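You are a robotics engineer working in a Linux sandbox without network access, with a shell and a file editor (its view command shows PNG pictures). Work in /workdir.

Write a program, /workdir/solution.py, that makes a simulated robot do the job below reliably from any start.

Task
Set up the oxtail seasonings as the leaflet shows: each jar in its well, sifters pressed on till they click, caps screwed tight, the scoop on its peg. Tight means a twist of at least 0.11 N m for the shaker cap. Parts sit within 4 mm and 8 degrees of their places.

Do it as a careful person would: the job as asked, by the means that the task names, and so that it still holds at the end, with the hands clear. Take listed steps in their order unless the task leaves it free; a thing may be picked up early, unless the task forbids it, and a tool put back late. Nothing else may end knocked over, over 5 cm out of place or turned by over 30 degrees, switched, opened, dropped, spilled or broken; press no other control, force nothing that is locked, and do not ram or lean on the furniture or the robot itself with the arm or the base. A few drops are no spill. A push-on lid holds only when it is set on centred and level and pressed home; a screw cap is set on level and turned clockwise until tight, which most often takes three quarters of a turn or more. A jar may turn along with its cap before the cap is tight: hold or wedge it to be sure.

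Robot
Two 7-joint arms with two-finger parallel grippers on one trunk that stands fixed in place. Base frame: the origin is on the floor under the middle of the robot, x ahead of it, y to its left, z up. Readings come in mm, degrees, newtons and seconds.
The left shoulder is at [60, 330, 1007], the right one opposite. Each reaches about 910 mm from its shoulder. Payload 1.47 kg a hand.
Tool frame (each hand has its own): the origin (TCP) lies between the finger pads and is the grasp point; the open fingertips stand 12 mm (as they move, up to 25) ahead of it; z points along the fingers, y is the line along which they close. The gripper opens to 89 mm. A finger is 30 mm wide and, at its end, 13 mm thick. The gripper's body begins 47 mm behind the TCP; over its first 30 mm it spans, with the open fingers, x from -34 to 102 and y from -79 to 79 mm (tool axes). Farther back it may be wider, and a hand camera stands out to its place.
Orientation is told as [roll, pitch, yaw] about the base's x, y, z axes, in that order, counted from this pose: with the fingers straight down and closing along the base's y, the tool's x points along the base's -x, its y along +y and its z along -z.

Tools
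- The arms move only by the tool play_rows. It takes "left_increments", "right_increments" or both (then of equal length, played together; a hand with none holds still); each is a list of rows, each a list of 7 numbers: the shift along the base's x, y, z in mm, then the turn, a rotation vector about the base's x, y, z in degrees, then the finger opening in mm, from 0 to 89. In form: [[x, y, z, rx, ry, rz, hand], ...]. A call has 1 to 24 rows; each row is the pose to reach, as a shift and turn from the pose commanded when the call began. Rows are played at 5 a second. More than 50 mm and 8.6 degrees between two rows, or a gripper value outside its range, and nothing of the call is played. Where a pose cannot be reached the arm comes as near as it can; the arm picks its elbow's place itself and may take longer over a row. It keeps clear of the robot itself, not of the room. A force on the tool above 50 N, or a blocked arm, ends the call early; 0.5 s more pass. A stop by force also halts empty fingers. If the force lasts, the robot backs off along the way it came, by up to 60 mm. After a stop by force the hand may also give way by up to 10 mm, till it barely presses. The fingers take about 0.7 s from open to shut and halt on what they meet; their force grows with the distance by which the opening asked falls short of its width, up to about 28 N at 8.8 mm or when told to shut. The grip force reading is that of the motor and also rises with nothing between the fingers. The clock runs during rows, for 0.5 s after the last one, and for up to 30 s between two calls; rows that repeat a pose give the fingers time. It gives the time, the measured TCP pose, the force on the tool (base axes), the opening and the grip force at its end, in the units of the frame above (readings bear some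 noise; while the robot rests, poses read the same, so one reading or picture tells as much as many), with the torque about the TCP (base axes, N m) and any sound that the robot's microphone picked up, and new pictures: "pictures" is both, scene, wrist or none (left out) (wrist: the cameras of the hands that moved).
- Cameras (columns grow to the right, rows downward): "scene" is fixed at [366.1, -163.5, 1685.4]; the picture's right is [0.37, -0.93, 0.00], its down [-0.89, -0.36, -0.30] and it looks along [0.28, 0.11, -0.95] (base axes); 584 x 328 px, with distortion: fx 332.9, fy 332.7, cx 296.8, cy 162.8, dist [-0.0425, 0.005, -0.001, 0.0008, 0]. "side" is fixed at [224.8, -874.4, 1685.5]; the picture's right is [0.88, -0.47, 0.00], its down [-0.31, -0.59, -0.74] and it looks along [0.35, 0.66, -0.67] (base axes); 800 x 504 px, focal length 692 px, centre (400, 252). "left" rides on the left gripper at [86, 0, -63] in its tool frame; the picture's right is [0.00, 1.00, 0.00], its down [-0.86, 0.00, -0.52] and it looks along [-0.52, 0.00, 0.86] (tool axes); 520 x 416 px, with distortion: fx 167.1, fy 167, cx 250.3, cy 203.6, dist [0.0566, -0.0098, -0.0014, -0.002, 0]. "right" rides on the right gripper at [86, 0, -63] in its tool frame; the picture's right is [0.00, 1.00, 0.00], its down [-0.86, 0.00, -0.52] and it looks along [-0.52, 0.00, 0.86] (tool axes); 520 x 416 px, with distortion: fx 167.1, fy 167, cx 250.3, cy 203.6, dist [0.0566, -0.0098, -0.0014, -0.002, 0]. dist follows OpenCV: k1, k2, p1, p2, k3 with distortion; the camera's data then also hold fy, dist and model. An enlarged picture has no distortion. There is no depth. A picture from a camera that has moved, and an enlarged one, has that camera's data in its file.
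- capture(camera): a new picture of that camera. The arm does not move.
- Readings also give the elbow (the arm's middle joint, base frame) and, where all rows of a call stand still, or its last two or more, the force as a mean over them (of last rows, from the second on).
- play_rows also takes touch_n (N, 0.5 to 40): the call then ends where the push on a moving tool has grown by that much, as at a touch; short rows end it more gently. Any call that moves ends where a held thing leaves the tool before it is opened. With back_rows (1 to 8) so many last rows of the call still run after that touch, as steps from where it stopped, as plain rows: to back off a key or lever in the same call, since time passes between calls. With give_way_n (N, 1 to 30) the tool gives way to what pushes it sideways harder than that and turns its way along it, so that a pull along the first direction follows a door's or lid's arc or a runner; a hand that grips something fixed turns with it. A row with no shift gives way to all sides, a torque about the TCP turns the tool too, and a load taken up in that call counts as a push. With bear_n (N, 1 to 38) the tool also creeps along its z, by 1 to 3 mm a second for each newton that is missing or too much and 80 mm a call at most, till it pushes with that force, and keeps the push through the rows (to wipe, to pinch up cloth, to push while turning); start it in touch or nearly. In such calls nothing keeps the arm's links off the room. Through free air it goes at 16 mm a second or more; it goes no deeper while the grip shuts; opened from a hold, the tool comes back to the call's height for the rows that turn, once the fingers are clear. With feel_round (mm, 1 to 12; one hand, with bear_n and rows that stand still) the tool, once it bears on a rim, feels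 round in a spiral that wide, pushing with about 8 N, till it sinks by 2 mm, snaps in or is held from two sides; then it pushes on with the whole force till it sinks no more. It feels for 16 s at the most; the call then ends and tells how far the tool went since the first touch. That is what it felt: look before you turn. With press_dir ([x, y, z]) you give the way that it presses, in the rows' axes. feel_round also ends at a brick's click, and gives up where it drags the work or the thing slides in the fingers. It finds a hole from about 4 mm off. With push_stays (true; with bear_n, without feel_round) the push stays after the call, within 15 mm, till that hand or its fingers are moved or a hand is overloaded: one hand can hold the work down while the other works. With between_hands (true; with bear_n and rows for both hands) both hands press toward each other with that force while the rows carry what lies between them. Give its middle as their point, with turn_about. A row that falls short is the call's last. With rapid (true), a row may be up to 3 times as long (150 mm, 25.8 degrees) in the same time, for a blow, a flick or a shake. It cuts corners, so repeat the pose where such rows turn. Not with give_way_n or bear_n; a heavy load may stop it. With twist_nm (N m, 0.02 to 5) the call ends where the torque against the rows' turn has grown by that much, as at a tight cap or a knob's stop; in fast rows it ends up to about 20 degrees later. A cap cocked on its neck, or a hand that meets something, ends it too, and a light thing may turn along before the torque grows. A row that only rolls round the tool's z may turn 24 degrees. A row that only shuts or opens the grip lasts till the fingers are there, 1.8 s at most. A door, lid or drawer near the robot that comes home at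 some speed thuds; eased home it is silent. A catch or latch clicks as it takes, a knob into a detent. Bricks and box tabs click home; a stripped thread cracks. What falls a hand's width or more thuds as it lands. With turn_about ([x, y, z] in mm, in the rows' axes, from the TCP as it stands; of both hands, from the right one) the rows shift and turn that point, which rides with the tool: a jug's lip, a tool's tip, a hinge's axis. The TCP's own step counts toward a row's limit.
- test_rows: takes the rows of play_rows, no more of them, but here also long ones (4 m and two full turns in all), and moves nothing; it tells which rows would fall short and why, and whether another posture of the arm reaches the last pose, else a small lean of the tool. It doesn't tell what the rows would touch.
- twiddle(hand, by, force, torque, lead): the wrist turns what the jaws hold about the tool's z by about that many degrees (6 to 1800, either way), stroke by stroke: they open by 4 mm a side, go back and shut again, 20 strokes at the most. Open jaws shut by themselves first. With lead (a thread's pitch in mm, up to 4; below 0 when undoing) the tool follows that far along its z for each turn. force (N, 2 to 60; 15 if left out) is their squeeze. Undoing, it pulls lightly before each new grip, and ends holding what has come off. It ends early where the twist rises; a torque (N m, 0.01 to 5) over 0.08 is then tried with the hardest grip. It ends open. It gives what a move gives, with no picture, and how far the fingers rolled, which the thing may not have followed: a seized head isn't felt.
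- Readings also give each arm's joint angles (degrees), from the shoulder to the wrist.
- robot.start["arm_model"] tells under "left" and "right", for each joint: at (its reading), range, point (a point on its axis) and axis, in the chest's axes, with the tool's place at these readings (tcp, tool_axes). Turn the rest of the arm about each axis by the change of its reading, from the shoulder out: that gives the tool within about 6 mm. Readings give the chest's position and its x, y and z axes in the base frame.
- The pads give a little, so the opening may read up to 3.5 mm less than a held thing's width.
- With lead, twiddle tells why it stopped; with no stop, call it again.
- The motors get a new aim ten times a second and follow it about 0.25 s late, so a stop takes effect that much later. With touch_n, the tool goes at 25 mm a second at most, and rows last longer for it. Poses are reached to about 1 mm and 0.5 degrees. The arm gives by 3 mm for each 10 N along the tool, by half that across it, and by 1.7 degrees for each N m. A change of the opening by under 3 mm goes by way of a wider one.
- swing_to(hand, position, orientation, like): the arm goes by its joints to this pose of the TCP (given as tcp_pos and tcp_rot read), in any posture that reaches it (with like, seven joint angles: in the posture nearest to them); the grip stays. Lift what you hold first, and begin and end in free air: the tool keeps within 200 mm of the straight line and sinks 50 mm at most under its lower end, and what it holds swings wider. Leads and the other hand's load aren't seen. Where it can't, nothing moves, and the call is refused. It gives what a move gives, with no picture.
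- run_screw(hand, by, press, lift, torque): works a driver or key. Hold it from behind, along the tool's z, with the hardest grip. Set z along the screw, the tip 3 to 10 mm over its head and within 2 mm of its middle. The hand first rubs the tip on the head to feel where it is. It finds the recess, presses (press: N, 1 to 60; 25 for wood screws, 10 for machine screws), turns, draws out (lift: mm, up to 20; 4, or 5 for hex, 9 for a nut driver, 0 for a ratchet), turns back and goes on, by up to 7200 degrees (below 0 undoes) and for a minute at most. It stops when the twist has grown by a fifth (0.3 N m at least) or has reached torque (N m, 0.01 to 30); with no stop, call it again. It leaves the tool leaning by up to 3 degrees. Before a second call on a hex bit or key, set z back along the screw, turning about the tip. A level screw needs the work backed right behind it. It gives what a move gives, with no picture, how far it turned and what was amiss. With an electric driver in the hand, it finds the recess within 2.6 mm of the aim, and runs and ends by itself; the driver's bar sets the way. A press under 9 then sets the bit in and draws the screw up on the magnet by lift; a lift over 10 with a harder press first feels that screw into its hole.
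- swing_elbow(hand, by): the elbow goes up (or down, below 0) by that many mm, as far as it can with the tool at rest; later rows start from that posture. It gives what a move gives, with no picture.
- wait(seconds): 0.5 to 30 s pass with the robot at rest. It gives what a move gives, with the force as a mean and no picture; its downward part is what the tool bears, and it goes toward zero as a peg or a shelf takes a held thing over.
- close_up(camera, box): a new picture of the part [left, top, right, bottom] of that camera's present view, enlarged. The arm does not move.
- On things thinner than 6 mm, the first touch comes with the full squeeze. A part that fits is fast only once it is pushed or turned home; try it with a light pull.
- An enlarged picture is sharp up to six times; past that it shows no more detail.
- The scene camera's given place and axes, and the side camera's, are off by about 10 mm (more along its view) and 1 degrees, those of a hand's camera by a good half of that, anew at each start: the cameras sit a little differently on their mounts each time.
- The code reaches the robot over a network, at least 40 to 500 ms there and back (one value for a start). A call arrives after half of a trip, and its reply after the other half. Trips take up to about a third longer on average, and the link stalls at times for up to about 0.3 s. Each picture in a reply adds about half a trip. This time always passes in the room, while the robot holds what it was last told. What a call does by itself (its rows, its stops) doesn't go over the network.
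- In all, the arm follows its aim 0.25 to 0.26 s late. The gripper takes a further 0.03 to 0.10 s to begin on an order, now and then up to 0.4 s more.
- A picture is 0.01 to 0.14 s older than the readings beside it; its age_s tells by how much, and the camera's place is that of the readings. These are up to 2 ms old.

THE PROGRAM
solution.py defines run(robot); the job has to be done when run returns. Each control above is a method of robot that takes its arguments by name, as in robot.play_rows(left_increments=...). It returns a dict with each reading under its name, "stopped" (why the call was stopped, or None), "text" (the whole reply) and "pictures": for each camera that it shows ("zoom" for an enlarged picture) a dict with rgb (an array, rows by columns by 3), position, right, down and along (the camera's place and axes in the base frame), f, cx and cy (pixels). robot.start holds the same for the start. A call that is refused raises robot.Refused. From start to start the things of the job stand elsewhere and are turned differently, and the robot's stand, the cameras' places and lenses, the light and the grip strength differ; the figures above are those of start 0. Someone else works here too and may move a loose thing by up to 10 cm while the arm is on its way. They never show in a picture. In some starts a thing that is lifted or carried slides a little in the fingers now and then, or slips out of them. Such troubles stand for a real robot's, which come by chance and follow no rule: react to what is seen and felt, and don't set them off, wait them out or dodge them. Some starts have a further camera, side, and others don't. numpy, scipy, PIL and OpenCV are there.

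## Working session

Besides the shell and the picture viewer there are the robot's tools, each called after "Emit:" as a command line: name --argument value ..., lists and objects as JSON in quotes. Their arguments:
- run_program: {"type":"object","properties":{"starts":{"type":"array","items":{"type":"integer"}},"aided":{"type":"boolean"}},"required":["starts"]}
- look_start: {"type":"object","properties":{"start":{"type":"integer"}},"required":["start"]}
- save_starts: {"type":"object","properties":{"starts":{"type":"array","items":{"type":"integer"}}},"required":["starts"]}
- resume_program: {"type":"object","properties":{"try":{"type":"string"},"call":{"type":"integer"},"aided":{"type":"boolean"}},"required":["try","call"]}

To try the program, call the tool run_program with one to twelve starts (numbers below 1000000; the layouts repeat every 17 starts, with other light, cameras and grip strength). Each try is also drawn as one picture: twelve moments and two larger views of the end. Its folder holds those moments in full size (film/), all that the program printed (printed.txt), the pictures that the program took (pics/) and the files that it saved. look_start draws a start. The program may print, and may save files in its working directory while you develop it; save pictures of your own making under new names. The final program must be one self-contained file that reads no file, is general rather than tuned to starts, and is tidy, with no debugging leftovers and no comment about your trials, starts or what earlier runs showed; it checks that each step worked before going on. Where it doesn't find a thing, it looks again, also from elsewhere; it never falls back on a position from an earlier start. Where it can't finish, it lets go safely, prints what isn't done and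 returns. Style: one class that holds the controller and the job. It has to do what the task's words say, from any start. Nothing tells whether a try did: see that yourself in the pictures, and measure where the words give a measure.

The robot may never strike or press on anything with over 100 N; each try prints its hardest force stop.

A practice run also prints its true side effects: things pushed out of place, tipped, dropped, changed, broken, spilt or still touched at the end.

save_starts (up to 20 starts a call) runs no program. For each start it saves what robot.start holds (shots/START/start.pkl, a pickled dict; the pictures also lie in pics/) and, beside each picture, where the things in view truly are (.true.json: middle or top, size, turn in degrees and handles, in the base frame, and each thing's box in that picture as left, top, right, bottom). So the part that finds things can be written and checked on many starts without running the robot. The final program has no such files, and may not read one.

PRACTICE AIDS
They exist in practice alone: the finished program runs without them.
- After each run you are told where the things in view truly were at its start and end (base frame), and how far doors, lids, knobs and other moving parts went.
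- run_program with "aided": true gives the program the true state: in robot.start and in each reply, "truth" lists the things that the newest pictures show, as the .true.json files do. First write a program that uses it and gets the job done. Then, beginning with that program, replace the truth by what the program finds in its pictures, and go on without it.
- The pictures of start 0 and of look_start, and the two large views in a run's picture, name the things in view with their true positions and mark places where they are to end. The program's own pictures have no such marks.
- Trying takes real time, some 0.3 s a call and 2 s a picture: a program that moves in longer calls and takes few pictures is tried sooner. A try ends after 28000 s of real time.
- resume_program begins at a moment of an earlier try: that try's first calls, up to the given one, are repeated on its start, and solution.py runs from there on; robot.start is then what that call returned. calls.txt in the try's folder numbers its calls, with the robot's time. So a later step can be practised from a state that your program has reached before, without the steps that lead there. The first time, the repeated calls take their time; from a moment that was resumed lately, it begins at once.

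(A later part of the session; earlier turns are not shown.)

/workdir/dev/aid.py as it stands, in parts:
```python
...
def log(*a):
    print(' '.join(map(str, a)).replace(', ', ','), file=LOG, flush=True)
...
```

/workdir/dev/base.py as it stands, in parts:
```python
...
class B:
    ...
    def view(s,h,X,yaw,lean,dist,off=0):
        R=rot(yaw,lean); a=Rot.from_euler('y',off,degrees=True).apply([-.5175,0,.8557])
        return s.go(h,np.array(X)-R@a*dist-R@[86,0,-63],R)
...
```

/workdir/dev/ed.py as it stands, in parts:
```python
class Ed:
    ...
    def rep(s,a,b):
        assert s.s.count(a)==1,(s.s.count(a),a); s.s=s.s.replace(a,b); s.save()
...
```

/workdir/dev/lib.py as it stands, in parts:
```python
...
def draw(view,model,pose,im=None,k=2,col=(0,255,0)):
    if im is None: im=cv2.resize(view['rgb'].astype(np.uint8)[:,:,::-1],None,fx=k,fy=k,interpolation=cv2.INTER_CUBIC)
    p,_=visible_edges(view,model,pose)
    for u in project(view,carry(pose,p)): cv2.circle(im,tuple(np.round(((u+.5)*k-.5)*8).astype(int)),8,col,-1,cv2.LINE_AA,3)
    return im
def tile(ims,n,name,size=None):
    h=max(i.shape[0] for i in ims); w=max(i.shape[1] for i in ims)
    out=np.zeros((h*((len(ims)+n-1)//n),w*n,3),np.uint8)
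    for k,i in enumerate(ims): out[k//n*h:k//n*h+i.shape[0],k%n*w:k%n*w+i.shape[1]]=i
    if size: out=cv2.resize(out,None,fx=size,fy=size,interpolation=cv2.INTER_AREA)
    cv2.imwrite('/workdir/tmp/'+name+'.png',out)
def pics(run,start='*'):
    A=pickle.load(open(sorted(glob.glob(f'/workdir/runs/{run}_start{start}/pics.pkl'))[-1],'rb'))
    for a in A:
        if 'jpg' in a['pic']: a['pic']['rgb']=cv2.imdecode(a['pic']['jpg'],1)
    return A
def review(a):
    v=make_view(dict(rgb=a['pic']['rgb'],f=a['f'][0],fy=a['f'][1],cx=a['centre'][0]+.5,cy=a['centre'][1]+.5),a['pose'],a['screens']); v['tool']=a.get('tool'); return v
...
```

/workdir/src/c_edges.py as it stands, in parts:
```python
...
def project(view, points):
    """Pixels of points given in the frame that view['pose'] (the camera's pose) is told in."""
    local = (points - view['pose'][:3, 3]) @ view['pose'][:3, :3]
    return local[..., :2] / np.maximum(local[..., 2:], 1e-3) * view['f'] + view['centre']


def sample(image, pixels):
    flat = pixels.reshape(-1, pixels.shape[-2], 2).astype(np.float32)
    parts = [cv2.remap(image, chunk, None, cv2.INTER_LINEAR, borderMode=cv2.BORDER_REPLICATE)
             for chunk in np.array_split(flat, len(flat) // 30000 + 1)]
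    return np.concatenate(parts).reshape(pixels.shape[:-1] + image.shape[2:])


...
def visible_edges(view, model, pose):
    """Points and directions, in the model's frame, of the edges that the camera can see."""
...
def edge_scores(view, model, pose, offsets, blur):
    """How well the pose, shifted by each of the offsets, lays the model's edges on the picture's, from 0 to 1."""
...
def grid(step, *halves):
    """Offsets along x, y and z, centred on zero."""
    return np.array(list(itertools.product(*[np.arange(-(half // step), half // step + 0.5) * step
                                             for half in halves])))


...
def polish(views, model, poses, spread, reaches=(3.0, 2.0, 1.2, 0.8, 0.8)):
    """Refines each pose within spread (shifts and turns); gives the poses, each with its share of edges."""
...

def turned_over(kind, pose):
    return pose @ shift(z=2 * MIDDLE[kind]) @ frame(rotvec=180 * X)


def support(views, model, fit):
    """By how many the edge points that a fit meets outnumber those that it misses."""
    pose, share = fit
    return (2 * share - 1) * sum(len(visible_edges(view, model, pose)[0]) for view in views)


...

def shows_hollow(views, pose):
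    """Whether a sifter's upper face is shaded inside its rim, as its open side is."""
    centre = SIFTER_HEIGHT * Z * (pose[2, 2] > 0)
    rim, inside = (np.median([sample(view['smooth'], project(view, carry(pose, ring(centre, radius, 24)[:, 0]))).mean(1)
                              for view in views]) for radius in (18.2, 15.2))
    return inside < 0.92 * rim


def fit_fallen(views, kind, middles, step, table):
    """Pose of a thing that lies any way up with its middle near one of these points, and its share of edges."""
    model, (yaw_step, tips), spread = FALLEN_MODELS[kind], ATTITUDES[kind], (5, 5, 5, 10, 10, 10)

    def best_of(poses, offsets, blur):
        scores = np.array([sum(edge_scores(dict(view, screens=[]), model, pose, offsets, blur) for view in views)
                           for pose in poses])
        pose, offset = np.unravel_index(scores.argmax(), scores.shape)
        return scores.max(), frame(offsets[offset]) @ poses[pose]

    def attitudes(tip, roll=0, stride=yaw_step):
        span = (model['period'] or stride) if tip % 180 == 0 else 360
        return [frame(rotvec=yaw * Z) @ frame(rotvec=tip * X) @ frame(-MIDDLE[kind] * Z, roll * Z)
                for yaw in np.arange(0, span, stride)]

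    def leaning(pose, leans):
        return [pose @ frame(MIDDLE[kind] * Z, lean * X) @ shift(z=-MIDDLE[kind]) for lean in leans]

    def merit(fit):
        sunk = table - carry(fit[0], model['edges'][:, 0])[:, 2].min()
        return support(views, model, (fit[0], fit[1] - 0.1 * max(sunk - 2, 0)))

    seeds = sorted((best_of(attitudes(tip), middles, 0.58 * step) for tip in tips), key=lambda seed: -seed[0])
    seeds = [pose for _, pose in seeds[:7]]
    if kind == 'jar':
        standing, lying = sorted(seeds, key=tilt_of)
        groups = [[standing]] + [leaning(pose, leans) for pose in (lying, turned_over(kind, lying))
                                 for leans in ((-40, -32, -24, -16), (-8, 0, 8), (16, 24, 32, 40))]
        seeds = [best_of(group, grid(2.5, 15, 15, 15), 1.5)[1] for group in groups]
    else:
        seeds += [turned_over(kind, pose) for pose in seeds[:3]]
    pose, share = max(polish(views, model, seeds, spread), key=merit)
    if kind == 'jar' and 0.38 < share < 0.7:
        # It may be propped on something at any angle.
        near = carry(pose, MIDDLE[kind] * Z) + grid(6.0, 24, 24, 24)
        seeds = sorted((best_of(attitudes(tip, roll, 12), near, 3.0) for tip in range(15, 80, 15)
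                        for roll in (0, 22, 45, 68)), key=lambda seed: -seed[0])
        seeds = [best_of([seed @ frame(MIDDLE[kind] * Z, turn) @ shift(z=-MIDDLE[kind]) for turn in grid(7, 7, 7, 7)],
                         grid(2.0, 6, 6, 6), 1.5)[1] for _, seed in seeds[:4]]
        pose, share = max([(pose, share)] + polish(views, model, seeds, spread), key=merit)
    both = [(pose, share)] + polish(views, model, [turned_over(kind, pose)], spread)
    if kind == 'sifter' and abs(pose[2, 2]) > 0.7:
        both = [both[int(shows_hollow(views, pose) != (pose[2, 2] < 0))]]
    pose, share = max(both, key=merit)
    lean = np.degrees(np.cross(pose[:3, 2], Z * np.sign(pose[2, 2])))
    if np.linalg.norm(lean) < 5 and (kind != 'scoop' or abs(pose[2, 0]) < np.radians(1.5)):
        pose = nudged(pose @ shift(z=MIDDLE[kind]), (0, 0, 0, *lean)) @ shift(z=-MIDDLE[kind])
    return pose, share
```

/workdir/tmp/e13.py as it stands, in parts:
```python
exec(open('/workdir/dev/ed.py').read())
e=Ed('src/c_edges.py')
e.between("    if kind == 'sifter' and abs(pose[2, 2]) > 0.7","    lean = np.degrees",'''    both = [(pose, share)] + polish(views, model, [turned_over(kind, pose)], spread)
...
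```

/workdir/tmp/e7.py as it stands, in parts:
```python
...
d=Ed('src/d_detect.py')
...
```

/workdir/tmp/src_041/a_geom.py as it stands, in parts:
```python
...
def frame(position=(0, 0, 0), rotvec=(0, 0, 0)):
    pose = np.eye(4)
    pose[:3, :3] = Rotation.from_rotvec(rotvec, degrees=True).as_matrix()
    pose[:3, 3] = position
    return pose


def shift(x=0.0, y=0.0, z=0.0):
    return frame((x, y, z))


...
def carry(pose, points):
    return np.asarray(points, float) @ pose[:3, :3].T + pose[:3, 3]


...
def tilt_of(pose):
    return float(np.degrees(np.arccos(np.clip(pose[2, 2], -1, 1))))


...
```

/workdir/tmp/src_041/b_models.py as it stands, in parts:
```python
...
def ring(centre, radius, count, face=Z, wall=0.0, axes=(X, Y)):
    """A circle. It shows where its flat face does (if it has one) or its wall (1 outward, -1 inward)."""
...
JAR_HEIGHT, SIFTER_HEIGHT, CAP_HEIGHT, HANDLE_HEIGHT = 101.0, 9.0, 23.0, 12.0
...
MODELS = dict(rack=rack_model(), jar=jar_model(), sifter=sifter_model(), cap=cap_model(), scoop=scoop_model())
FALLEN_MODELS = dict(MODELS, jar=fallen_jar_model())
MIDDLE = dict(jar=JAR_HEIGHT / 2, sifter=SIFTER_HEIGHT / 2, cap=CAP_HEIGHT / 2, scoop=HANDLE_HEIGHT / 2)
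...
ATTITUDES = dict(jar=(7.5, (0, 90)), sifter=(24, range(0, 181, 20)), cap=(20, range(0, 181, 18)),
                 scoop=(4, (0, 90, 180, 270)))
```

```bash
cd /workdir; cp tmp/solution_041.py solution.py; for s in 1 5 9 11 13 16; do echo == $s; grep -h "DROP\|fallen\|False\|REJECTED\|put_aside\|feel_in" runs/043_start$s/log.txt | cut -c1-110 | awk '/DROP/{printf "\n"} {printf "%s | ", $0}' | sed 's/  */ /g; s/off\[[^]]*\]//g'; echo; done
```

```text
== 1

DROP curry from [-22.0,-7.0,55.0] | <seat False | p32 fallen jar 0.74 [744.5,109.6,826.0] tilt 0  yaw0 tilt0/0 | 
DROP curry from [-9.0,-12.0,54.0] | <seat False | p44 fallen jar 0.74 [734.2,96.0,826.1] tilt 0  yaw1 tilt0/0 | >feel_in left 8 @134 | 
DROP allspice from [-12.0,1.0,54.0] | <seat False | p59 fallen jar 0.79 [701.2,16.0,798.5] tilt 71  yaw0 tilt71/70 | 
DROP allspice from [-18.0,-4.0,56.0] | <seat False | p70 fallen jar 0.73 [739.5,29.5,825.9] tilt 0  yaw1 tilt0/0 | >feel_in left 8 @223 | 
== 5

DROP curry from [5.0,-1.0,53.0] | <seat False | p32 fallen jar 0.78 [720.6,133.5,798.7] tilt 74  yaw-0 tilt74/73 | >put_aside curry @83 | 
DROP curry from [22.0,5.0,55.0] | <seat False | p44 examine scene second sifter 0.37 moved [-14.8,-2.0,0.0]  yaw-0 tilt0/0 REJECTED | p45 examine scene second sifter 0.17 moved [8.7,3.0,0.0]  yaw0 tilt0/0 REJECTED | p46 examine scene second sifter 0.33 moved [11.6,-0.6,0.0]  yaw-0 tilt0/0 REJECTED | p47 examine scene second sifter 0.31 moved [10.4,12.2,0.0]  yaw-0 tilt0/0 REJECTED | p52 fallen jar 0.71 [714.6,176.3,825.8] tilt 0  yaw-3 tilt0/0 | >feel_in left 8 @181 | 
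DROP allspice from [14.0,-25.0,56.0] | <seat False | p69 fallen jar 0.76 [747.0,78.8,826.2] tilt 0  yaw1 tilt0/0 | 
DROP allspice from [21.0,-4.0,54.0] | <seat False | p80 fallen jar 0.72 [726.9,90.2,825.4] tilt 0  yaw0 tilt0/0 | 
== 9

DROP curry from [16.0,-10.0,54.0] | <seat False | p32 fallen jar 0.72 [702.2,13.3,826.4] tilt 0  yaw1 tilt0/0 | 
DROP curry from [24.0,18.0,56.0] | <seat False | p44 fallen jar 0.71 [694.3,-15.8,826.4] tilt 0  yaw5 tilt0/0 | >feel_in left 8 @139 | 
DROP allspice from [27.0,-4.0,50.0] | <seat False | p59 fallen jar 0.73 [711.7,-111.0,826.7] tilt 0  yaw-5 tilt0/0 | 
DROP allspice from [-8.0,7.0,54.0] | <seat False | p70 fallen jar 0.85 [703.5,-90.8,815.9] tilt 27  yaw-0 tilt27/27 | 
== 11

DROP curry from [-21.0,10.0,53.0] | <seat False | p32 fallen jar 0.74 [739.0,93.4,826.6] tilt 0  yaw0 tilt0/0 | 
DROP curry from [7.0,-4.0,56.0] | <seat False | p44 fallen jar 0.74 [600.3,88.3,762.9] tilt 91  yaw-0 tilt91/90 | >put_aside curry @118 | >feel_in left 8 @179 | 
DROP allspice from [30.0,-2.0,53.0] | <seat False | p64 fallen jar 0.71 [722.1,28.3,825.3] tilt 0  yaw-0 tilt0/12 | <take False | 
DROP allspice from [17.0,21.0,55.0] | <seat False | p76 fallen jar 0.80 [635.4,31.9,776.9] tilt 115  yaw-3 tilt115/115 | >put_aside allspice @252 | 
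== 13

DROP allspice from [-17.0,-23.0,55.0] | <seat False | p26 examine scene curry 0.60 moved [-2.1,-2.2,0.0]  yaw-2 tilt0/0 REJECTED | p27 examine scene curry 0.51 moved [-6.6,9.2,0.0]  yaw-0 tilt0/0 REJECTED | p28 examine scene curry 0.41 moved [0.3,-7.1,0.0]  yaw3 tilt0/0 REJECTED | p29 examine scene curry 0.45 moved [9.6,-6.9,0.0]  yaw40 tilt0/0 REJECTED | p35 fallen jar 0.78 [738.0,42.1,826.5] tilt 0  yaw1 tilt0/0 | 
DROP allspice from [-25.0,9.0,54.0] | <seat False | p49 fallen jar 0.81 [749.3,10.3,826.4] tilt 0  yaw0 tilt0/0 | >feel_in left 8 @143 | 
DROP curry from [-9.0,9.0,55.0] | <seat False | p64 fallen jar 0.66 [712.8,97.9,827.0] tilt 0  yaw-11 tilt0/0 | 
DROP curry from [14.0,-10.0,54.0] | <seat False | p75 fallen jar 0.82 [720.7,85.2,801.3] tilt 50  yaw0 tilt50/50 | >put_aside curry @207 | 
== 16

DROP curry from [-9.0,5.0,55.0] | <seat False | p32 fallen jar 0.74 [730.2,-1.0,826.5] tilt 0  yaw-1 tilt0/0 | 
DROP curry from [-9.0,8.0,55.0] | <seat False | p44 fallen jar 0.71 [727.4,-4.6,826.4] tilt 0  yaw-1 tilt0/0 | 
DROP allspice from [-4.0,-4.0,55.0] | <seat False | p59 fallen jar 0.78 [701.4,-83.8,799.7] tilt 58  yaw-0 tilt58/57 | 
DROP allspice from [21.0,-3.0,55.0] | <seat False | p70 fallen jar 0.73 [720.4,-103.5,798.7] tilt 64  yaw-0 tilt64/63 | >feel_in right 8 @226 | 
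```

```bash
cd /workdir; python3 - <<'E'
import sys; sys.path.insert(0,'dev')
from ed import Ed
s=open('src/c_edges.py').read()
a=s.index("def turned_over"); b=s.index("def support")
s=s[:a]+'''def tumbled(kind, pose, turn):
    """The pose, turned about the thing's middle by a rotation vector in its own axes."""
    return pose @ frame(MIDDLE[kind] * Z, turn) @ shift(z=-MIDDLE[kind])


def turned_over(kind, pose):
    return tumbled(kind, pose, 180 * X)


'''+s[b:]
a=s.index("def fit_fallen")
s=s[:a]+'''def fit_fallen(views, kind, middles, step, table):
    """Pose of a thing that lies any way up with its middle near one of these points, and its share of edges."""
    model, (yaw_step, tips), spread = FALLEN_MODELS[kind], ATTITUDES[kind], (5, 5, 5, 10, 10, 10)

    def best_of(poses, offsets, blur):
        scores = np.array([sum(edge_scores(dict(view, screens=[]), model, pose, offsets, blur) for view in views)
                           for pose in poses])
        pose, offset = np.unravel_index(scores.argmax(), scores.shape)
        return scores.max(), frame(offsets[offset]) @ poses[pose]

    def ranked(groups, offsets, blur):
        return [pose for _, pose in sorted((best_of(group, offsets, blur) for group in groups), key=lambda s: -s[0])]

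    def attitudes(tip, roll, stride):
        span = (model['period'] or stride) if tip % 180 == 0 else 360
        return [frame(rotvec=yaw * Z) @ frame(rotvec=tip * X) @ frame(-MIDDLE[kind] * Z, roll * Z)
                for yaw in np.arange(0, span, stride)]

    def merit(fit):
        sunk = table - carry(fit[0], model['edges'][:, 0])[:, 2].min()
        return support(views, model, (fit[0], fit[1] - 0.1 * max(sunk - 2, 0)))

    seeds = ranked([attitudes(tip, 0, yaw_step) for tip in tips], middles, 0.58 * step)[:7]
    if kind == 'jar':
        standing, lying = sorted(seeds, key=tilt_of)
        groups = [[tumbled(kind, pose, lean * X) for lean in leans] for pose in (lying, turned_over(kind, lying))
                  for leans in ((-40, -32, -24, -16), (-8, 0, 8), (16, 24, 32, 40))]
        seeds = ranked([[standing]] + groups, grid(2.5, 15, 15, 15), 1.5)
    else:
        seeds += [turned_over(kind, pose) for pose in seeds[:3]]
    pose, share = max(polish(views, model, seeds, spread), key=merit)
    if kind == 'jar' and 0.38 < share < 0.75:
        # It may be propped on something at any angle.
        groups = [attitudes(tip, roll, 12) for tip in range(15, 80, 15) for roll in (0, 22, 45, 68)]
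        seeds = ranked(groups, carry(pose, MIDDLE[kind] * Z) + grid(6.0, 24, 24, 24), 3.0)[:4]
        seeds = ranked([[tumbled(kind, seed, turn) for turn in grid(7, 7, 7, 7)] for seed in seeds],
                       grid(2.0, 6, 6, 6), 1.5)
        pose, share = max([(pose, share)] + polish(views, model, seeds, spread), key=merit)
    both = [(pose, share)] + polish(views, model, [turned_over(kind, pose)], spread)
    if kind == 'sifter' and abs(pose[2, 2]) > 0.7:
        both = [both[int(shows_hollow(views, pose) != (pose[2, 2] < 0))]]
    pose, share = max(both, key=merit)
    lean = np.degrees(np.cross(pose[:3, 2], Z * np.sign(pose[2, 2])))
    if np.linalg.norm(lean) < 5 and (kind != 'scoop' or abs(pose[2, 0]) < np.radians(1.5)):
        pose = tumbled(kind, pose, lean @ pose[:3, :3])
    return pose, share
'''
open('src/c_edges.py','w').write(s)
E
grep -n "def frame" -A8 src/a_geom.py; time python3 dev/ev_inspect.py jar 043:11:4 043:13:4 043:16:2 040:1:1 | cut -c1-170; python3 dev/ev_inspect.py scoop 040:9:2 | cut -c1-170;  python3 dev/ev_inspect.py cap 040:9:1 | cut -c1-170
```

```text
15:def frame(position=(0, 0, 0), rotvec=(0, 0, 0)):
16-    pose = np.eye(4)
17-    pose[:3, :3] = Rotation.from_rotvec(rotvec, degrees=True).as_matrix()
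18-    pose[:3, 3] = position
19-    return pose
20-
21-
22-def shift(x=0.0, y=0.0, z=0.0):
23-    return frame((x, y, z))
11 p32 curry old 0.74 [739.0,93.4,826.6] tilt 0 off[0.0,-0.6,0.4] yaw0 tilt0/0 -> 0.72 [739.   93.4 826.6] tilt 0 axis 167 slope [ 0. -0.] hue [1, 1, 1] OK 40s
11 p44 curry old 0.74 [600.3,88.3,762.9] tilt 91 off[0.3,0.5,-0.1] yaw-0 tilt91/90 -> 0.75 [600.2  88.3 762.9] tilt 91 axis -89 slope [ 0.4 57.3] hue [1, 1, 1] OK 36s
11 p64 allspice old 0.71 [722.1,28.3,825.3] tilt 0 off[0.1,-6.7,-0.9] yaw-0 tilt0/12 -> 0.85 [721.9  34.8 826. ] tilt 12 axis -91 slope [ 0.2 11.8] hue [1, 1, 1] OK 38s
11 p76 allspice old 0.80 [635.4,31.9,776.9] tilt 115 off[0.5,-0.1,0.0] yaw-3 tilt115/115 -> 0.79 [635.3  31.9 776.9] tilt 115 axis 176 slope [-1.5 51.9] hue [1, 1, 1] OK 
13 p35 allspice old 0.78 [738.0,42.1,826.5] tilt 0 off[0.0,1.1,0.3] yaw1 tilt0/0 -> 0.78 [738.   42.1 826.5] tilt 0 axis -180 slope [ 0. -0.] hue [1, 1, 1] OK 14s
13 p49 allspice old 0.81 [749.3,10.3,826.4] tilt 0 off[0.3,1.3,0.2] yaw0 tilt0/0 -> 0.81 [749.3  10.3 826.4] tilt 0 axis -170 slope [0. 0.] hue [1, 1, 1] OK 16s
13 p64 curry old 0.66 [712.8,97.9,827.0] tilt 0 off[0.8,2.9,0.8] yaw-11 tilt0/0 -> 0.66 [712.8  98.  827. ] tilt 0 axis -99 slope [-0.  0.] hue [1, 1, 1] OK 39s
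13 p75 curry old 0.82 [720.7,85.2,801.3] tilt 50 off[0.7,1.3,0.2] yaw0 tilt50/50 -> 0.81 [720.7  85.2 801.4] tilt 50 axis -91 slope [ 0.7 44. ] hue [1, 1, 1] OK 35s
16 p32 curry old 0.74 [730.2,-1.0,826.5] tilt 0 off[0.2,0.0,0.3] yaw-1 tilt0/0 -> 0.74 [730.2  -1.  826.5] tilt 0 axis 124 slope [-0. -0.] hue [1, 1, 1] OK 46s
16 p44 curry old 0.71 [727.4,-4.6,826.4] tilt 0 off[-0.6,0.4,0.2] yaw-1 tilt0/0 -> 0.70 [727.4  -4.7 826.5] tilt 0 axis 148 slope [-0. -0.] hue [1, 1, 1] OK 45s
1 p45 curry old 0.50 [708.3,112.9,805.8] tilt 130 off[4.1,-1.1,-12.1] yaw-5 tilt130/27 -> 0.82 [705.  113.5 817.7] tilt 27 axis 156 slope [11.8 23.4] hue [1, 1, 1] OK 33s
9 p32 scoop old 0.82 [682.4,259.2,745.1] tilt 0 off[0.4,0.2,-0.9] yaw-0 tilt0/0 -> 0.80 [682.4 259.2 745. ] tilt 2 axis -10 slope [ 1.5 -1.4] hue [1, 1, 1] OK 11s
9 p45 scoop old 0.80 [682.4,259.3,745.0] tilt 0 off[0.4,0.3,-1.0] yaw-0 tilt0/0 -> 0.72 [682.7 258.8 749.9] tilt 176 axis 59 slope [-3.2  1.6] hue [1, 1, 1] OK 11s
9 p29 red old 0.95 [577.2,-89.5,751.4] tilt 0 off[0.2,-0.5,0.3] yaw0 tilt0/0 -> 0.94 [577.2 -89.7 751.5] tilt 0 axis 62 slope [0. 0.] hue [1, 1, 1] OK 7s
real	3m16.879s
user	5m53.973s
sys	0m5.290s
```

```bash
cd /workdir; cat > dev/dbg_scoop.py <<'E'
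exec(open('/workdir/dev/lib.py').read())
A=pics('040','9'); V=[review(A[i]) for i in (43,44,45)]; m=MODELS['scoop']
ims=[]
for pose in (A[45]['fit'],):
    for k,p in enumerate((pose,shift(z=5)@turned_over('scoop',pose))):
        q,s=polish(V,m,[p],(5,5,5,10,10,10))[0]
        print(k,s,carry(q,6*Z),tilt_of(q),support(V,m,(q,s)),sum(len(visible_edges(v,m,q)[0]) for v in V),740-carry(q,m['edges'][:,0])[:,2].min())
        for v in V:
            c=project(v,carry(q,6*Z)).astype(int)*2; im=draw(v,m,q,k=2); ims.append(im[max(c[1]-230,0):c[1]+230,max(c[0]-230,0):c[0]+230])
tile(ims,3,'a',1.0)
E
python3 dev/dbg_scoop.py
```

```text
0 0.7868540581674632 [682.75 258.87 744.6 ] 2.4410089351191187 197.92930013554962 345 3.641719851264156
1 0.7193891032077366 [682.55 258.72 749.84] 176.26245632452617 176.82761718543574 403 0.43917831109763483
```

View /workdir/tmp/a.png

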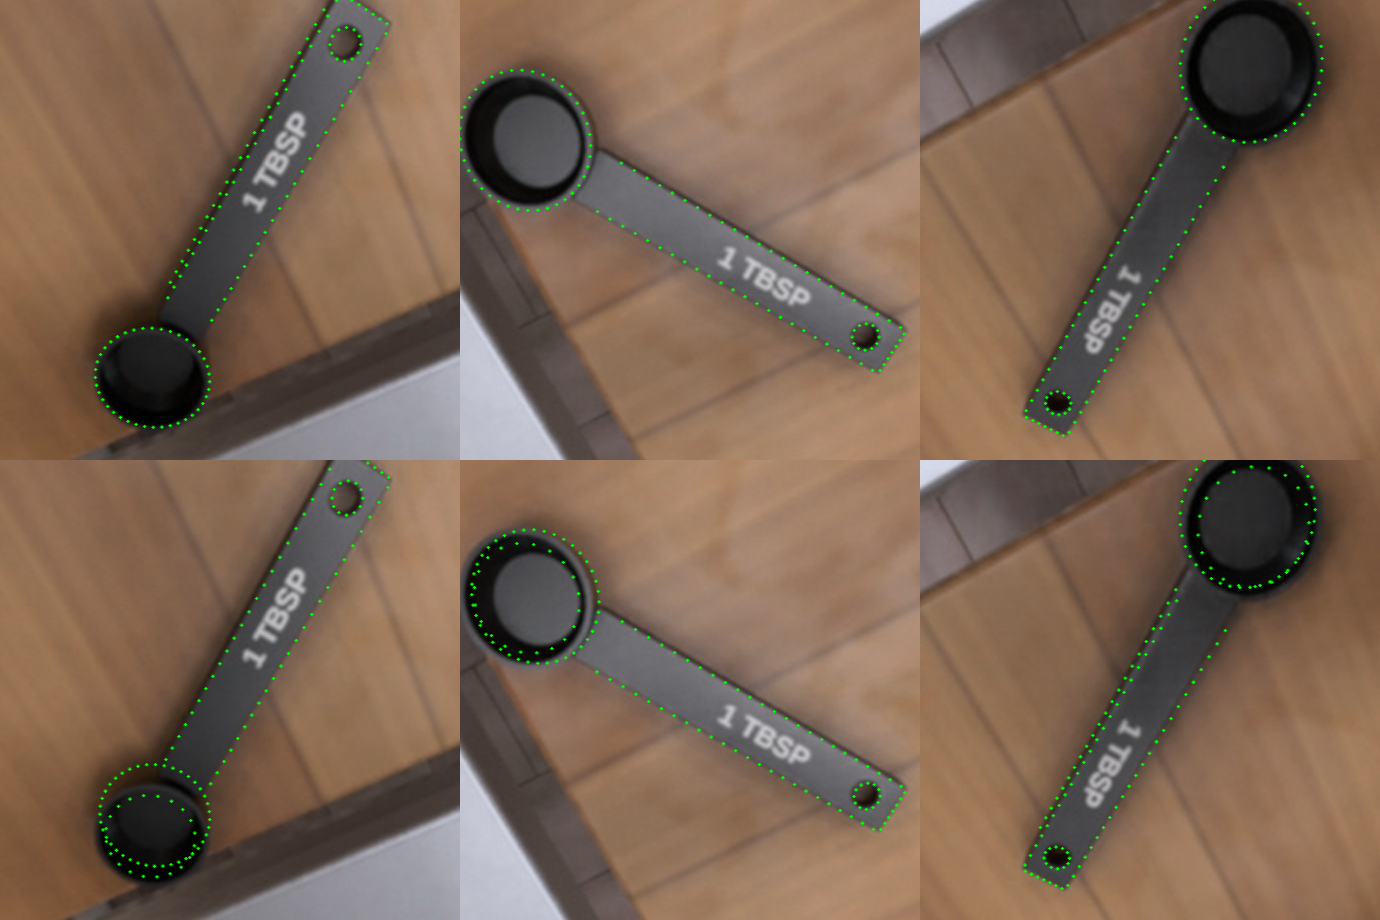

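```bash
cd /workdir; cat > dev/ev_letter.py <<'E'
exec(open('/workdir/dev/lib.py').read())
import re
for f in sorted(glob.glob('/workdir/runs/0[2-4]*/log.txt')):
    L=open(f).read(); M=list(re.finditer(r'  p(\d+) fallen scoop ([\d.]+) (.*?) *\n',L))
    if not M: continue
    run,st=f.split('/')[-2].split('_start')
    try: A=pics(run,st)
    except Exception: continue
    for m in M[:3]:
        p=int(m[1]); pose=A[p]['fit']
        if float(m[2])<.6 or abs(pose[2,2])<.7 or 'rgb' not in A[p]['pic']: continue
        V=[review(A[i]) for i in (p-2,p-1,p)]
        pts=grid(1.0,16,3,0)+(24,0,HANDLE_HEIGHT*(pose[2,2]>0))
        c=[]
        for v in V:
            s=sample(v['smooth'],project(v,carry(pose,pts))).mean(1)
            lo,hi=np.percentile(s,(15,90)); c.append((hi+20)/(lo+20))
        print(run,st,p,m[2],re.sub(r'\[.*?\]','',m[3]),np.round(c,2))
E
python3 dev/ev_letter.py
```

```text
031 115 76 0.87  tilt 4 [2.18 1.56 1.95]
031 117 51 0.81  tilt 180 [2.75 1.83 2.49]
031 117 72 0.78  tilt 180 [1.05 1.29 1.11]
031 119 58 0.85  tilt 15 [2.74 2.65 2.73]
031 122 61 0.82  tilt 2 [1.73 1.64 1.89]
033 126 134 0.87  tilt 2 [1.97 1.47 2.04]
033 126 148 0.89  tilt 0 [1.99 1.48 1.96]
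033 126 162 0.85  tilt 0 [1.98 1.48 1.94]
033 133 80 0.97  tilt 0 [2.08 1.58 2.63]
033 133 95 0.83  tilt 2 [2.05 1.16 1.68]
033 134 59 0.83  tilt 0 [2.28 1.33 1.81]
035 139 51 0.87  tilt 0 [2.88 1.5  1.97]
038 11 80 0.88  tilt 0 off yaw-0 tilt0/0 [2.42 1.38 1.74]
038 12 76 0.85  tilt 2 off yaw-1 tilt2/0 [2.32 1.78 2.26]
038 13 91 0.85  tilt 0 off yaw0 tilt0/0 [2.23 1.3  1.88]
038 15 103 0.87  tilt 5 off yaw-0 tilt5/5 [1.85 1.67 2.05]
038 7 99 0.94  tilt 0 off yaw-0 tilt0/0 [1.99 1.49 2.35]
038 8 76 0.86  tilt 5 off yaw1 tilt5/4 [2.27 1.54 1.98]
039 1 35 0.89  tilt 3 off yaw-0 tilt3/0 [2.53 1.67 2.58]
039 1 65 0.87  tilt 3 off yaw-0 tilt3/0 [2.6  1.71 2.5 ]
039 1 135 0.89  tilt 3 off yaw-0 tilt3/0 [2.53 1.75 2.52]
039 5 32 0.72  tilt 174 off yaw0 tilt174/0 [2.29 1.31 1.68]
039 5 45 0.81  tilt 2 off yaw1 tilt2/0 [2.17 1.25 1.66]
039 5 59 0.80  tilt 3 off yaw-0 tilt3/0 [2.17 1.3  1.69]
039 7 34 0.75  tilt 5 off yaw-0 tilt5/0 [2.28 1.65 2.32]
039 7 52 0.77  tilt 5 off yaw-1 tilt5/0 [2.27 1.65 2.37]
039 7 70 0.78  tilt 5 off yaw-1 tilt5/0 [2.26 1.63 2.42]
040 1 32 0.91  tilt 0 off yaw-0 tilt0/0 [2.83 1.81 2.62]
040 1 51 0.85  tilt 0 off yaw-0 tilt0/0 [2.85 1.79 2.6 ]
040 5 32 0.92  tilt 0 off yaw0 tilt0/0 [2.15 1.22 1.7 ]
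040 5 45 0.93  tilt 0 off yaw-0 tilt0/0 [2.13 1.28 1.68]
040 5 59 0.93  tilt 0 off yaw-0 tilt0/0 [2.12 1.24 1.65]
040 7 32 0.78  tilt 0 off yaw-1 tilt0/0 [2.23 1.64 2.28]
040 7 51 0.74  tilt 0 off yaw-1 tilt0/0 [2.22 1.69 2.28]
040 7 121 0.75  tilt 0 off yaw-1 tilt0/0 [2.21 1.73 2.24]
040 9 32 0.82  tilt 0 off yaw-0 tilt0/0 [1.86 1.61 1.77]
040 9 45 0.80  tilt 0 off yaw-0 tilt0/0 [1.83 1.52 1.92]
040 9 59 0.79  tilt 0 off yaw-0 tilt0/0 [1.88 1.47 1.95]
```

```bash
cd /workdir; python3 - <<'E'
import sys; sys.path.insert(0,'dev')
from ed import Ed
s=open('src/c_edges.py').read()
a=s.index("def shows_hollow"); b=s.index("def fit_fallen")
s=s[:a]+'''def shows_underside(views, kind, pose):
    """Whether the face that is up lacks a scoop's lettering, or is shaded inside its rim like a sifter's open side."""
    def greys(points):
        points = carry(pose, points + 2 * MIDDLE[kind] * Z * (pose[2, 2] > 0))
        return [sample(view['smooth'], project(view, points)).mean(1) for view in views]

    if kind == 'scoop':
        dark, bright = np.percentile(greys(24 * X + grid(1.0, 16, 3, 0)), (15, 90), axis=1) + 20
        return (bright / dark).max() < 1.55
    rim, inside = (np.median(greys(ring(0 * Z, radius, 24)[:, 0])) for radius in (18.2, 15.2))
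    return inside < 0.92 * rim


'''+s[b:]
open('src/c_edges.py','w').write(s)
e=Ed('src/c_edges.py')
e.rep("""    if kind == 'sifter' and abs(pose[2, 2]) > 0.7:
        both = [both[int(shows_hollow(views, pose) != (pose[2, 2] < 0))]]""","""    if kind in ('sifter', 'scoop') and abs(pose[2, 2]) > 0.7:
        both = [both[int(shows_underside(views, kind, pose) != (pose[2, 2] < 0))]]""")
E
python3 dev/ev_inspect.py scoop 040:9:2 039:5:1 031:117:2 038:15:1| cut -c1-170; grep -l "fallen sifter" runs/03[3-9]*/log.txt | tr '\n' ' '; python3 dev/ev_inspect.py sifter 038:7:2 038:8:2 038:11:2 038:12:2 038:13:2| cut -c1-190
python3 - <<'E'
exec(open('/workdir/dev/lib.py').read())
A=pics('031','117'); tile([A[i]['pic']['rgb'][:,:,::-1].copy() for i in (49,51,70,72)],4,'a',0.6)
E
```

```text
9 p32 scoop old 0.82 [682.4,259.2,745.1] tilt 0 off[0.4,0.2,-0.9] yaw-0 tilt0/0 -> 0.80 [682.4 259.2 745. ] tilt 2 axis -10 slope [ 1.5 -1.4] hue [1, 1, 1] OK 9s
9 p45 scoop old 0.80 [682.4,259.3,745.0] tilt 0 off[0.4,0.3,-1.0] yaw-0 tilt0/0 -> 0.71 [683.1 258.8 750.5] tilt 4 axis -119 slope [-3.6 -2. ] hue [1, 1, 1] OK 10s
5 p32 scoop old 0.72 [634.1,-89.5,751.3] tilt 174 off[1.0,-1.8,-0.7] yaw0 tilt174/0 -> 0.89 [633.8 -88.1 744.6] tilt 0 axis -156 slope [-0. -0.] hue [1, 1, 1] OK 8s
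117 p51 scoop old 0.81 [793.7,236.3,746.3] tilt 180 -> 0.81 [793.7 235.9 743.2] tilt 3 axis 165 slope [ 2.  -2.2] hue [1, 1, 1] OK 8s
117 p72 scoop old 0.78 [567.4,56.9,746.9] tilt 180 -> 0.81 [567.4  57.  749.1] tilt 176 axis 150 slope [-3.5 -0.1] hue [1, 1, 1] OK 17s
15 p103 scoop old 0.87 [597.1,147.7,749.3] tilt 5 off[-0.2,0.7,-1.7] yaw-0 tilt5/5 -> 0.87 [597.1 147.7 749.4] tilt 5 axis 176 slope [4.3 2.9] hue [1, 1, 1] OK 19s
runs/033_start136/log.txt runs/035_start140/log.txt runs/037_start148/log.txt runs/037_start150/log.txt runs/037_start157/log.txt runs/038_start10/log.txt runs/038_start11/log.txt runs/038_start12/log.txt runs/038_start13/log.txt runs/038_start14/log.txt runs/038_start15/log.txt runs/038_start7/log.txt runs/038_start8/log.txt runs/039_start7/log.txt 7 p41 first sifter old 0.97 [584.3,5.3,743.4] tilt 0 off[0.3,0.3,-0.7] yaw-0 tilt0/0 -> 0.97 [584.3   5.3 743.4] tilt 0 axis -83 slope [0. 0.] hue [1, 1, 1] OK 5s
7 p44 second sifter old 0.95 [622.6,-165.3,744.0] tilt 180 off[-0.4,-0.3,0.1] yaw0 tilt180/180 -> 0.94 [ 622.6 -165.3  744. ] tilt 180 axis 176 slope [ 0. -0.] hue [1, 1, 1] OK 4s
8 p37 first sifter old 0.99 [721.1,-61.7,744.0] tilt 0 off[0.1,-0.7,-0.1] yaw-0 tilt0/0 -> 0.99 [721.1 -61.7 744. ] tilt 0 axis -78 slope [-0.  0.] hue [1, 1, 1] OK 4s
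8 p40 second sifter old 0.90 [660.6,130.2,752.2] tilt 0 off[-0.4,0.2,0.1] yaw-0 tilt0/0 -> 0.90 [660.6 130.2 752.2] tilt 0 axis 157 slope [ 0. -0.] hue [1, 1, 1] OK 4s
11 p37 first sifter old 0.99 [804.9,-145.1,744.1] tilt 0 off[-0.1,-0.1,0.0] yaw0 tilt0/0 -> 0.98 [ 804.9 -145.1  744.1] tilt 0 axis -134 slope [0. 0.] hue [1, 1, 1] OK 4s
11 p40 second sifter old 0.97 [653.5,-227.5,744.1] tilt 0 off[-0.5,-0.5,0.0] yaw0 tilt0/0 -> 0.97 [ 653.5 -227.5  744.1] tilt 0 axis -41 slope [-0.  0.] hue [1, 1, 1] OK 4s
12 p49 first sifter old 0.98 [676.4,-291.3,744.0] tilt 0 off[0.4,0.7,-0.1] yaw0 tilt0/0 -> 0.98 [ 676.4 -291.3  744. ] tilt 0 axis 10 slope [0. 0.] hue [1, 1, 1] OK 4s
12 p52 second sifter old 0.88 [606.3,-303.0,744.0] tilt 0 off[0.3,0.0,-0.1] yaw-0 tilt0/0 -> 0.87 [ 606.3 -303.   744. ] tilt 0 axis 25 slope [0. 0.] hue [1, 1, 1] OK 4s
13 p37 first sifter old 0.95 [761.7,-131.9,744.5] tilt 0 off[-0.3,1.1,0.4] yaw-0 tilt0/0 -> 0.94 [ 761.7 -131.9  744.5] tilt 0 axis 55 slope [-0. -0.] hue [1, 1, 1] OK 4s
13 p40 second sifter old 0.89 [653.6,-13.6,754.9] tilt 21 off[0.6,0.5,-1.2] yaw-0 tilt21/22 -> 0.89 [653.6 -13.6 754.9] tilt 21 axis -91 slope [ 16.7 -11.3] hue [1, 1, 1] OK 4s
```

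View /workdir/tmp/a.png

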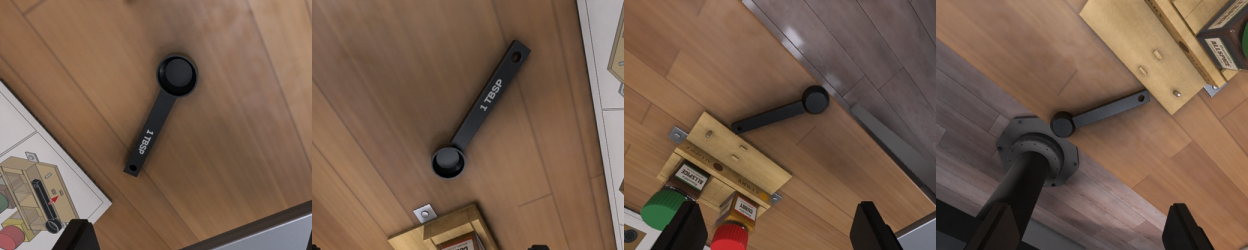

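```bash
cd /workdir; python3 - <<'E'
s=open('src/c_edges.py').read()
a=s.index("    pose, share = max(polish(views, model, seeds, spread), key=merit)"); b=s.index("    lean = np.degrees(np.cross(pose[:3, 2]")
s=s[:a]+'''    fits = polish(views, model, seeds, spread)
    pose, share = max(fits, key=merit)
    if kind == 'jar' and 0.38 < share < 0.75:
        # It may be propped on something at any angle.
        groups = [attitudes(tip, roll, 12) for tip in range(15, 80, 15) for roll in (0, 22, 45, 68)]
        seeds = ranked(groups, carry(pose, MIDDLE[kind] * Z) + grid(6.0, 24, 24, 24), 3.0)[:4]
        groups = [[tumbled(kind, seed, turn) for turn in grid(7, 7, 7, 7)] for seed in seeds]
        fits += polish(views, model, ranked(groups, grid(2.0, 6, 6, 6), 1.5), spread)
    fits += polish(views, model, [turned_over(kind, pose)], spread)
    if kind in ('sifter', 'scoop') and abs(pose[2, 2]) > 0.7:
        inverted = shows_underside(views, kind, pose)
        fits = [fit for fit in fits if (fit[0][2, 2] < 0) == inverted] or fits
    pose, share = max(fits, key=merit)
'''+s[b:]
open('src/c_edges.py','w').write(s)
E
python3 dev/ev_inspect.py scoop 040:9:2 039:5:1 031:117:2 | cut -c1-170;  python3 dev/ev_inspect.py sifter 038:7:2 038:13:2 037:148:2| cut -c1-190; python3 dev/ev_inspect.py jar 043:11:4 | cut -c1-170; dev/build.sh dev/aid.py
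```

```text
9 p32 scoop old 0.82 [682.4,259.2,745.1] tilt 0 off[0.4,0.2,-0.9] yaw-0 tilt0/0 -> 0.80 [682.4 259.2 745. ] tilt 2 axis -10 slope [ 1.5 -1.4] hue [1, 1, 1] OK 9s
9 p45 scoop old 0.80 [682.4,259.3,745.0] tilt 0 off[0.4,0.3,-1.0] yaw-0 tilt0/0 -> 0.71 [683.1 258.8 750.5] tilt 4 axis -119 slope [-3.6 -2. ] hue [1, 1, 1] OK 10s
5 p32 scoop old 0.72 [634.1,-89.5,751.3] tilt 174 off[1.0,-1.8,-0.7] yaw0 tilt174/0 -> 0.89 [633.8 -88.1 744.6] tilt 0 axis -156 slope [-0. -0.] hue [1, 1, 1] OK 8s
117 p51 scoop old 0.81 [793.7,236.3,746.3] tilt 180 -> 0.81 [793.7 235.9 743.2] tilt 3 axis 165 slope [ 2.  -2.2] hue [1, 1, 1] OK 10s
117 p72 scoop old 0.78 [567.4,56.9,746.9] tilt 180 -> 0.81 [567.4  57.  749.1] tilt 176 axis 150 slope [-3.5 -0.1] hue [1, 1, 1] OK 14s
7 p41 first sifter old 0.97 [584.3,5.3,743.4] tilt 0 off[0.3,0.3,-0.7] yaw-0 tilt0/0 -> 0.97 [584.3   5.3 743.4] tilt 0 axis -83 slope [0. 0.] hue [1, 1, 1] OK 5s
7 p44 second sifter old 0.95 [622.6,-165.3,744.0] tilt 180 off[-0.4,-0.3,0.1] yaw0 tilt180/180 -> 0.94 [ 622.6 -165.3  744. ] tilt 180 axis 176 slope [ 0. -0.] hue [1, 1, 1] OK 5s
13 p37 first sifter old 0.95 [761.7,-131.9,744.5] tilt 0 off[-0.3,1.1,0.4] yaw-0 tilt0/0 -> 0.94 [ 761.7 -131.9  744.5] tilt 0 axis 55 slope [-0. -0.] hue [1, 1, 1] OK 4s
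13 p40 second sifter old 0.89 [653.6,-13.6,754.9] tilt 21 off[0.6,0.5,-1.2] yaw-0 tilt21/22 -> 0.89 [653.6 -13.6 754.9] tilt 21 axis -91 slope [ 16.7 -11.3] hue [1, 1, 1] OK 5s
148 p41 second sifter old 0.86 [639.4,-389.5,744.4] tilt 180 -> 0.99 [ 639.5 -389.5  744.1] tilt 0 axis 125 slope [ 0. -0.] hue [1, 1, 1] OK 3s
148 p63 second sifter old 0.96 [560.3,-39.1,744.0] tilt 180 -> 0.96 [560.3 -39.1 744. ] tilt 180 axis -78 slope [0. 0.] hue [1, 1, 1] OK 4s
11 p32 curry old 0.74 [739.0,93.4,826.6] tilt 0 off[0.0,-0.6,0.4] yaw0 tilt0/0 -> 0.72 [739.   93.4 826.6] tilt 0 axis 167 slope [ 0. -0.] hue [1, 1, 1] OK 28s
11 p44 curry old 0.74 [600.3,88.3,762.9] tilt 91 off[0.3,0.5,-0.1] yaw-0 tilt91/90 -> 0.75 [600.2  88.3 762.9] tilt 91 axis -89 slope [ 0.4 57.3] hue [1, 1, 1] OK 28s
11 p64 allspice old 0.71 [722.1,28.3,825.3] tilt 0 off[0.1,-6.7,-0.9] yaw-0 tilt0/12 -> 0.85 [721.9  34.8 826. ] tilt 12 axis -91 slope [ 0.2 11.8] hue [1, 1, 1] OK 26s
11 p76 allspice old 0.80 [635.4,31.9,776.9] tilt 115 off[0.5,-0.1,0.0] yaw-3 tilt115/115 -> 0.79 [635.3  31.9 776.9] tilt 115 axis 176 slope [-1.5 51.9] hue [1, 1, 1] OK 
```

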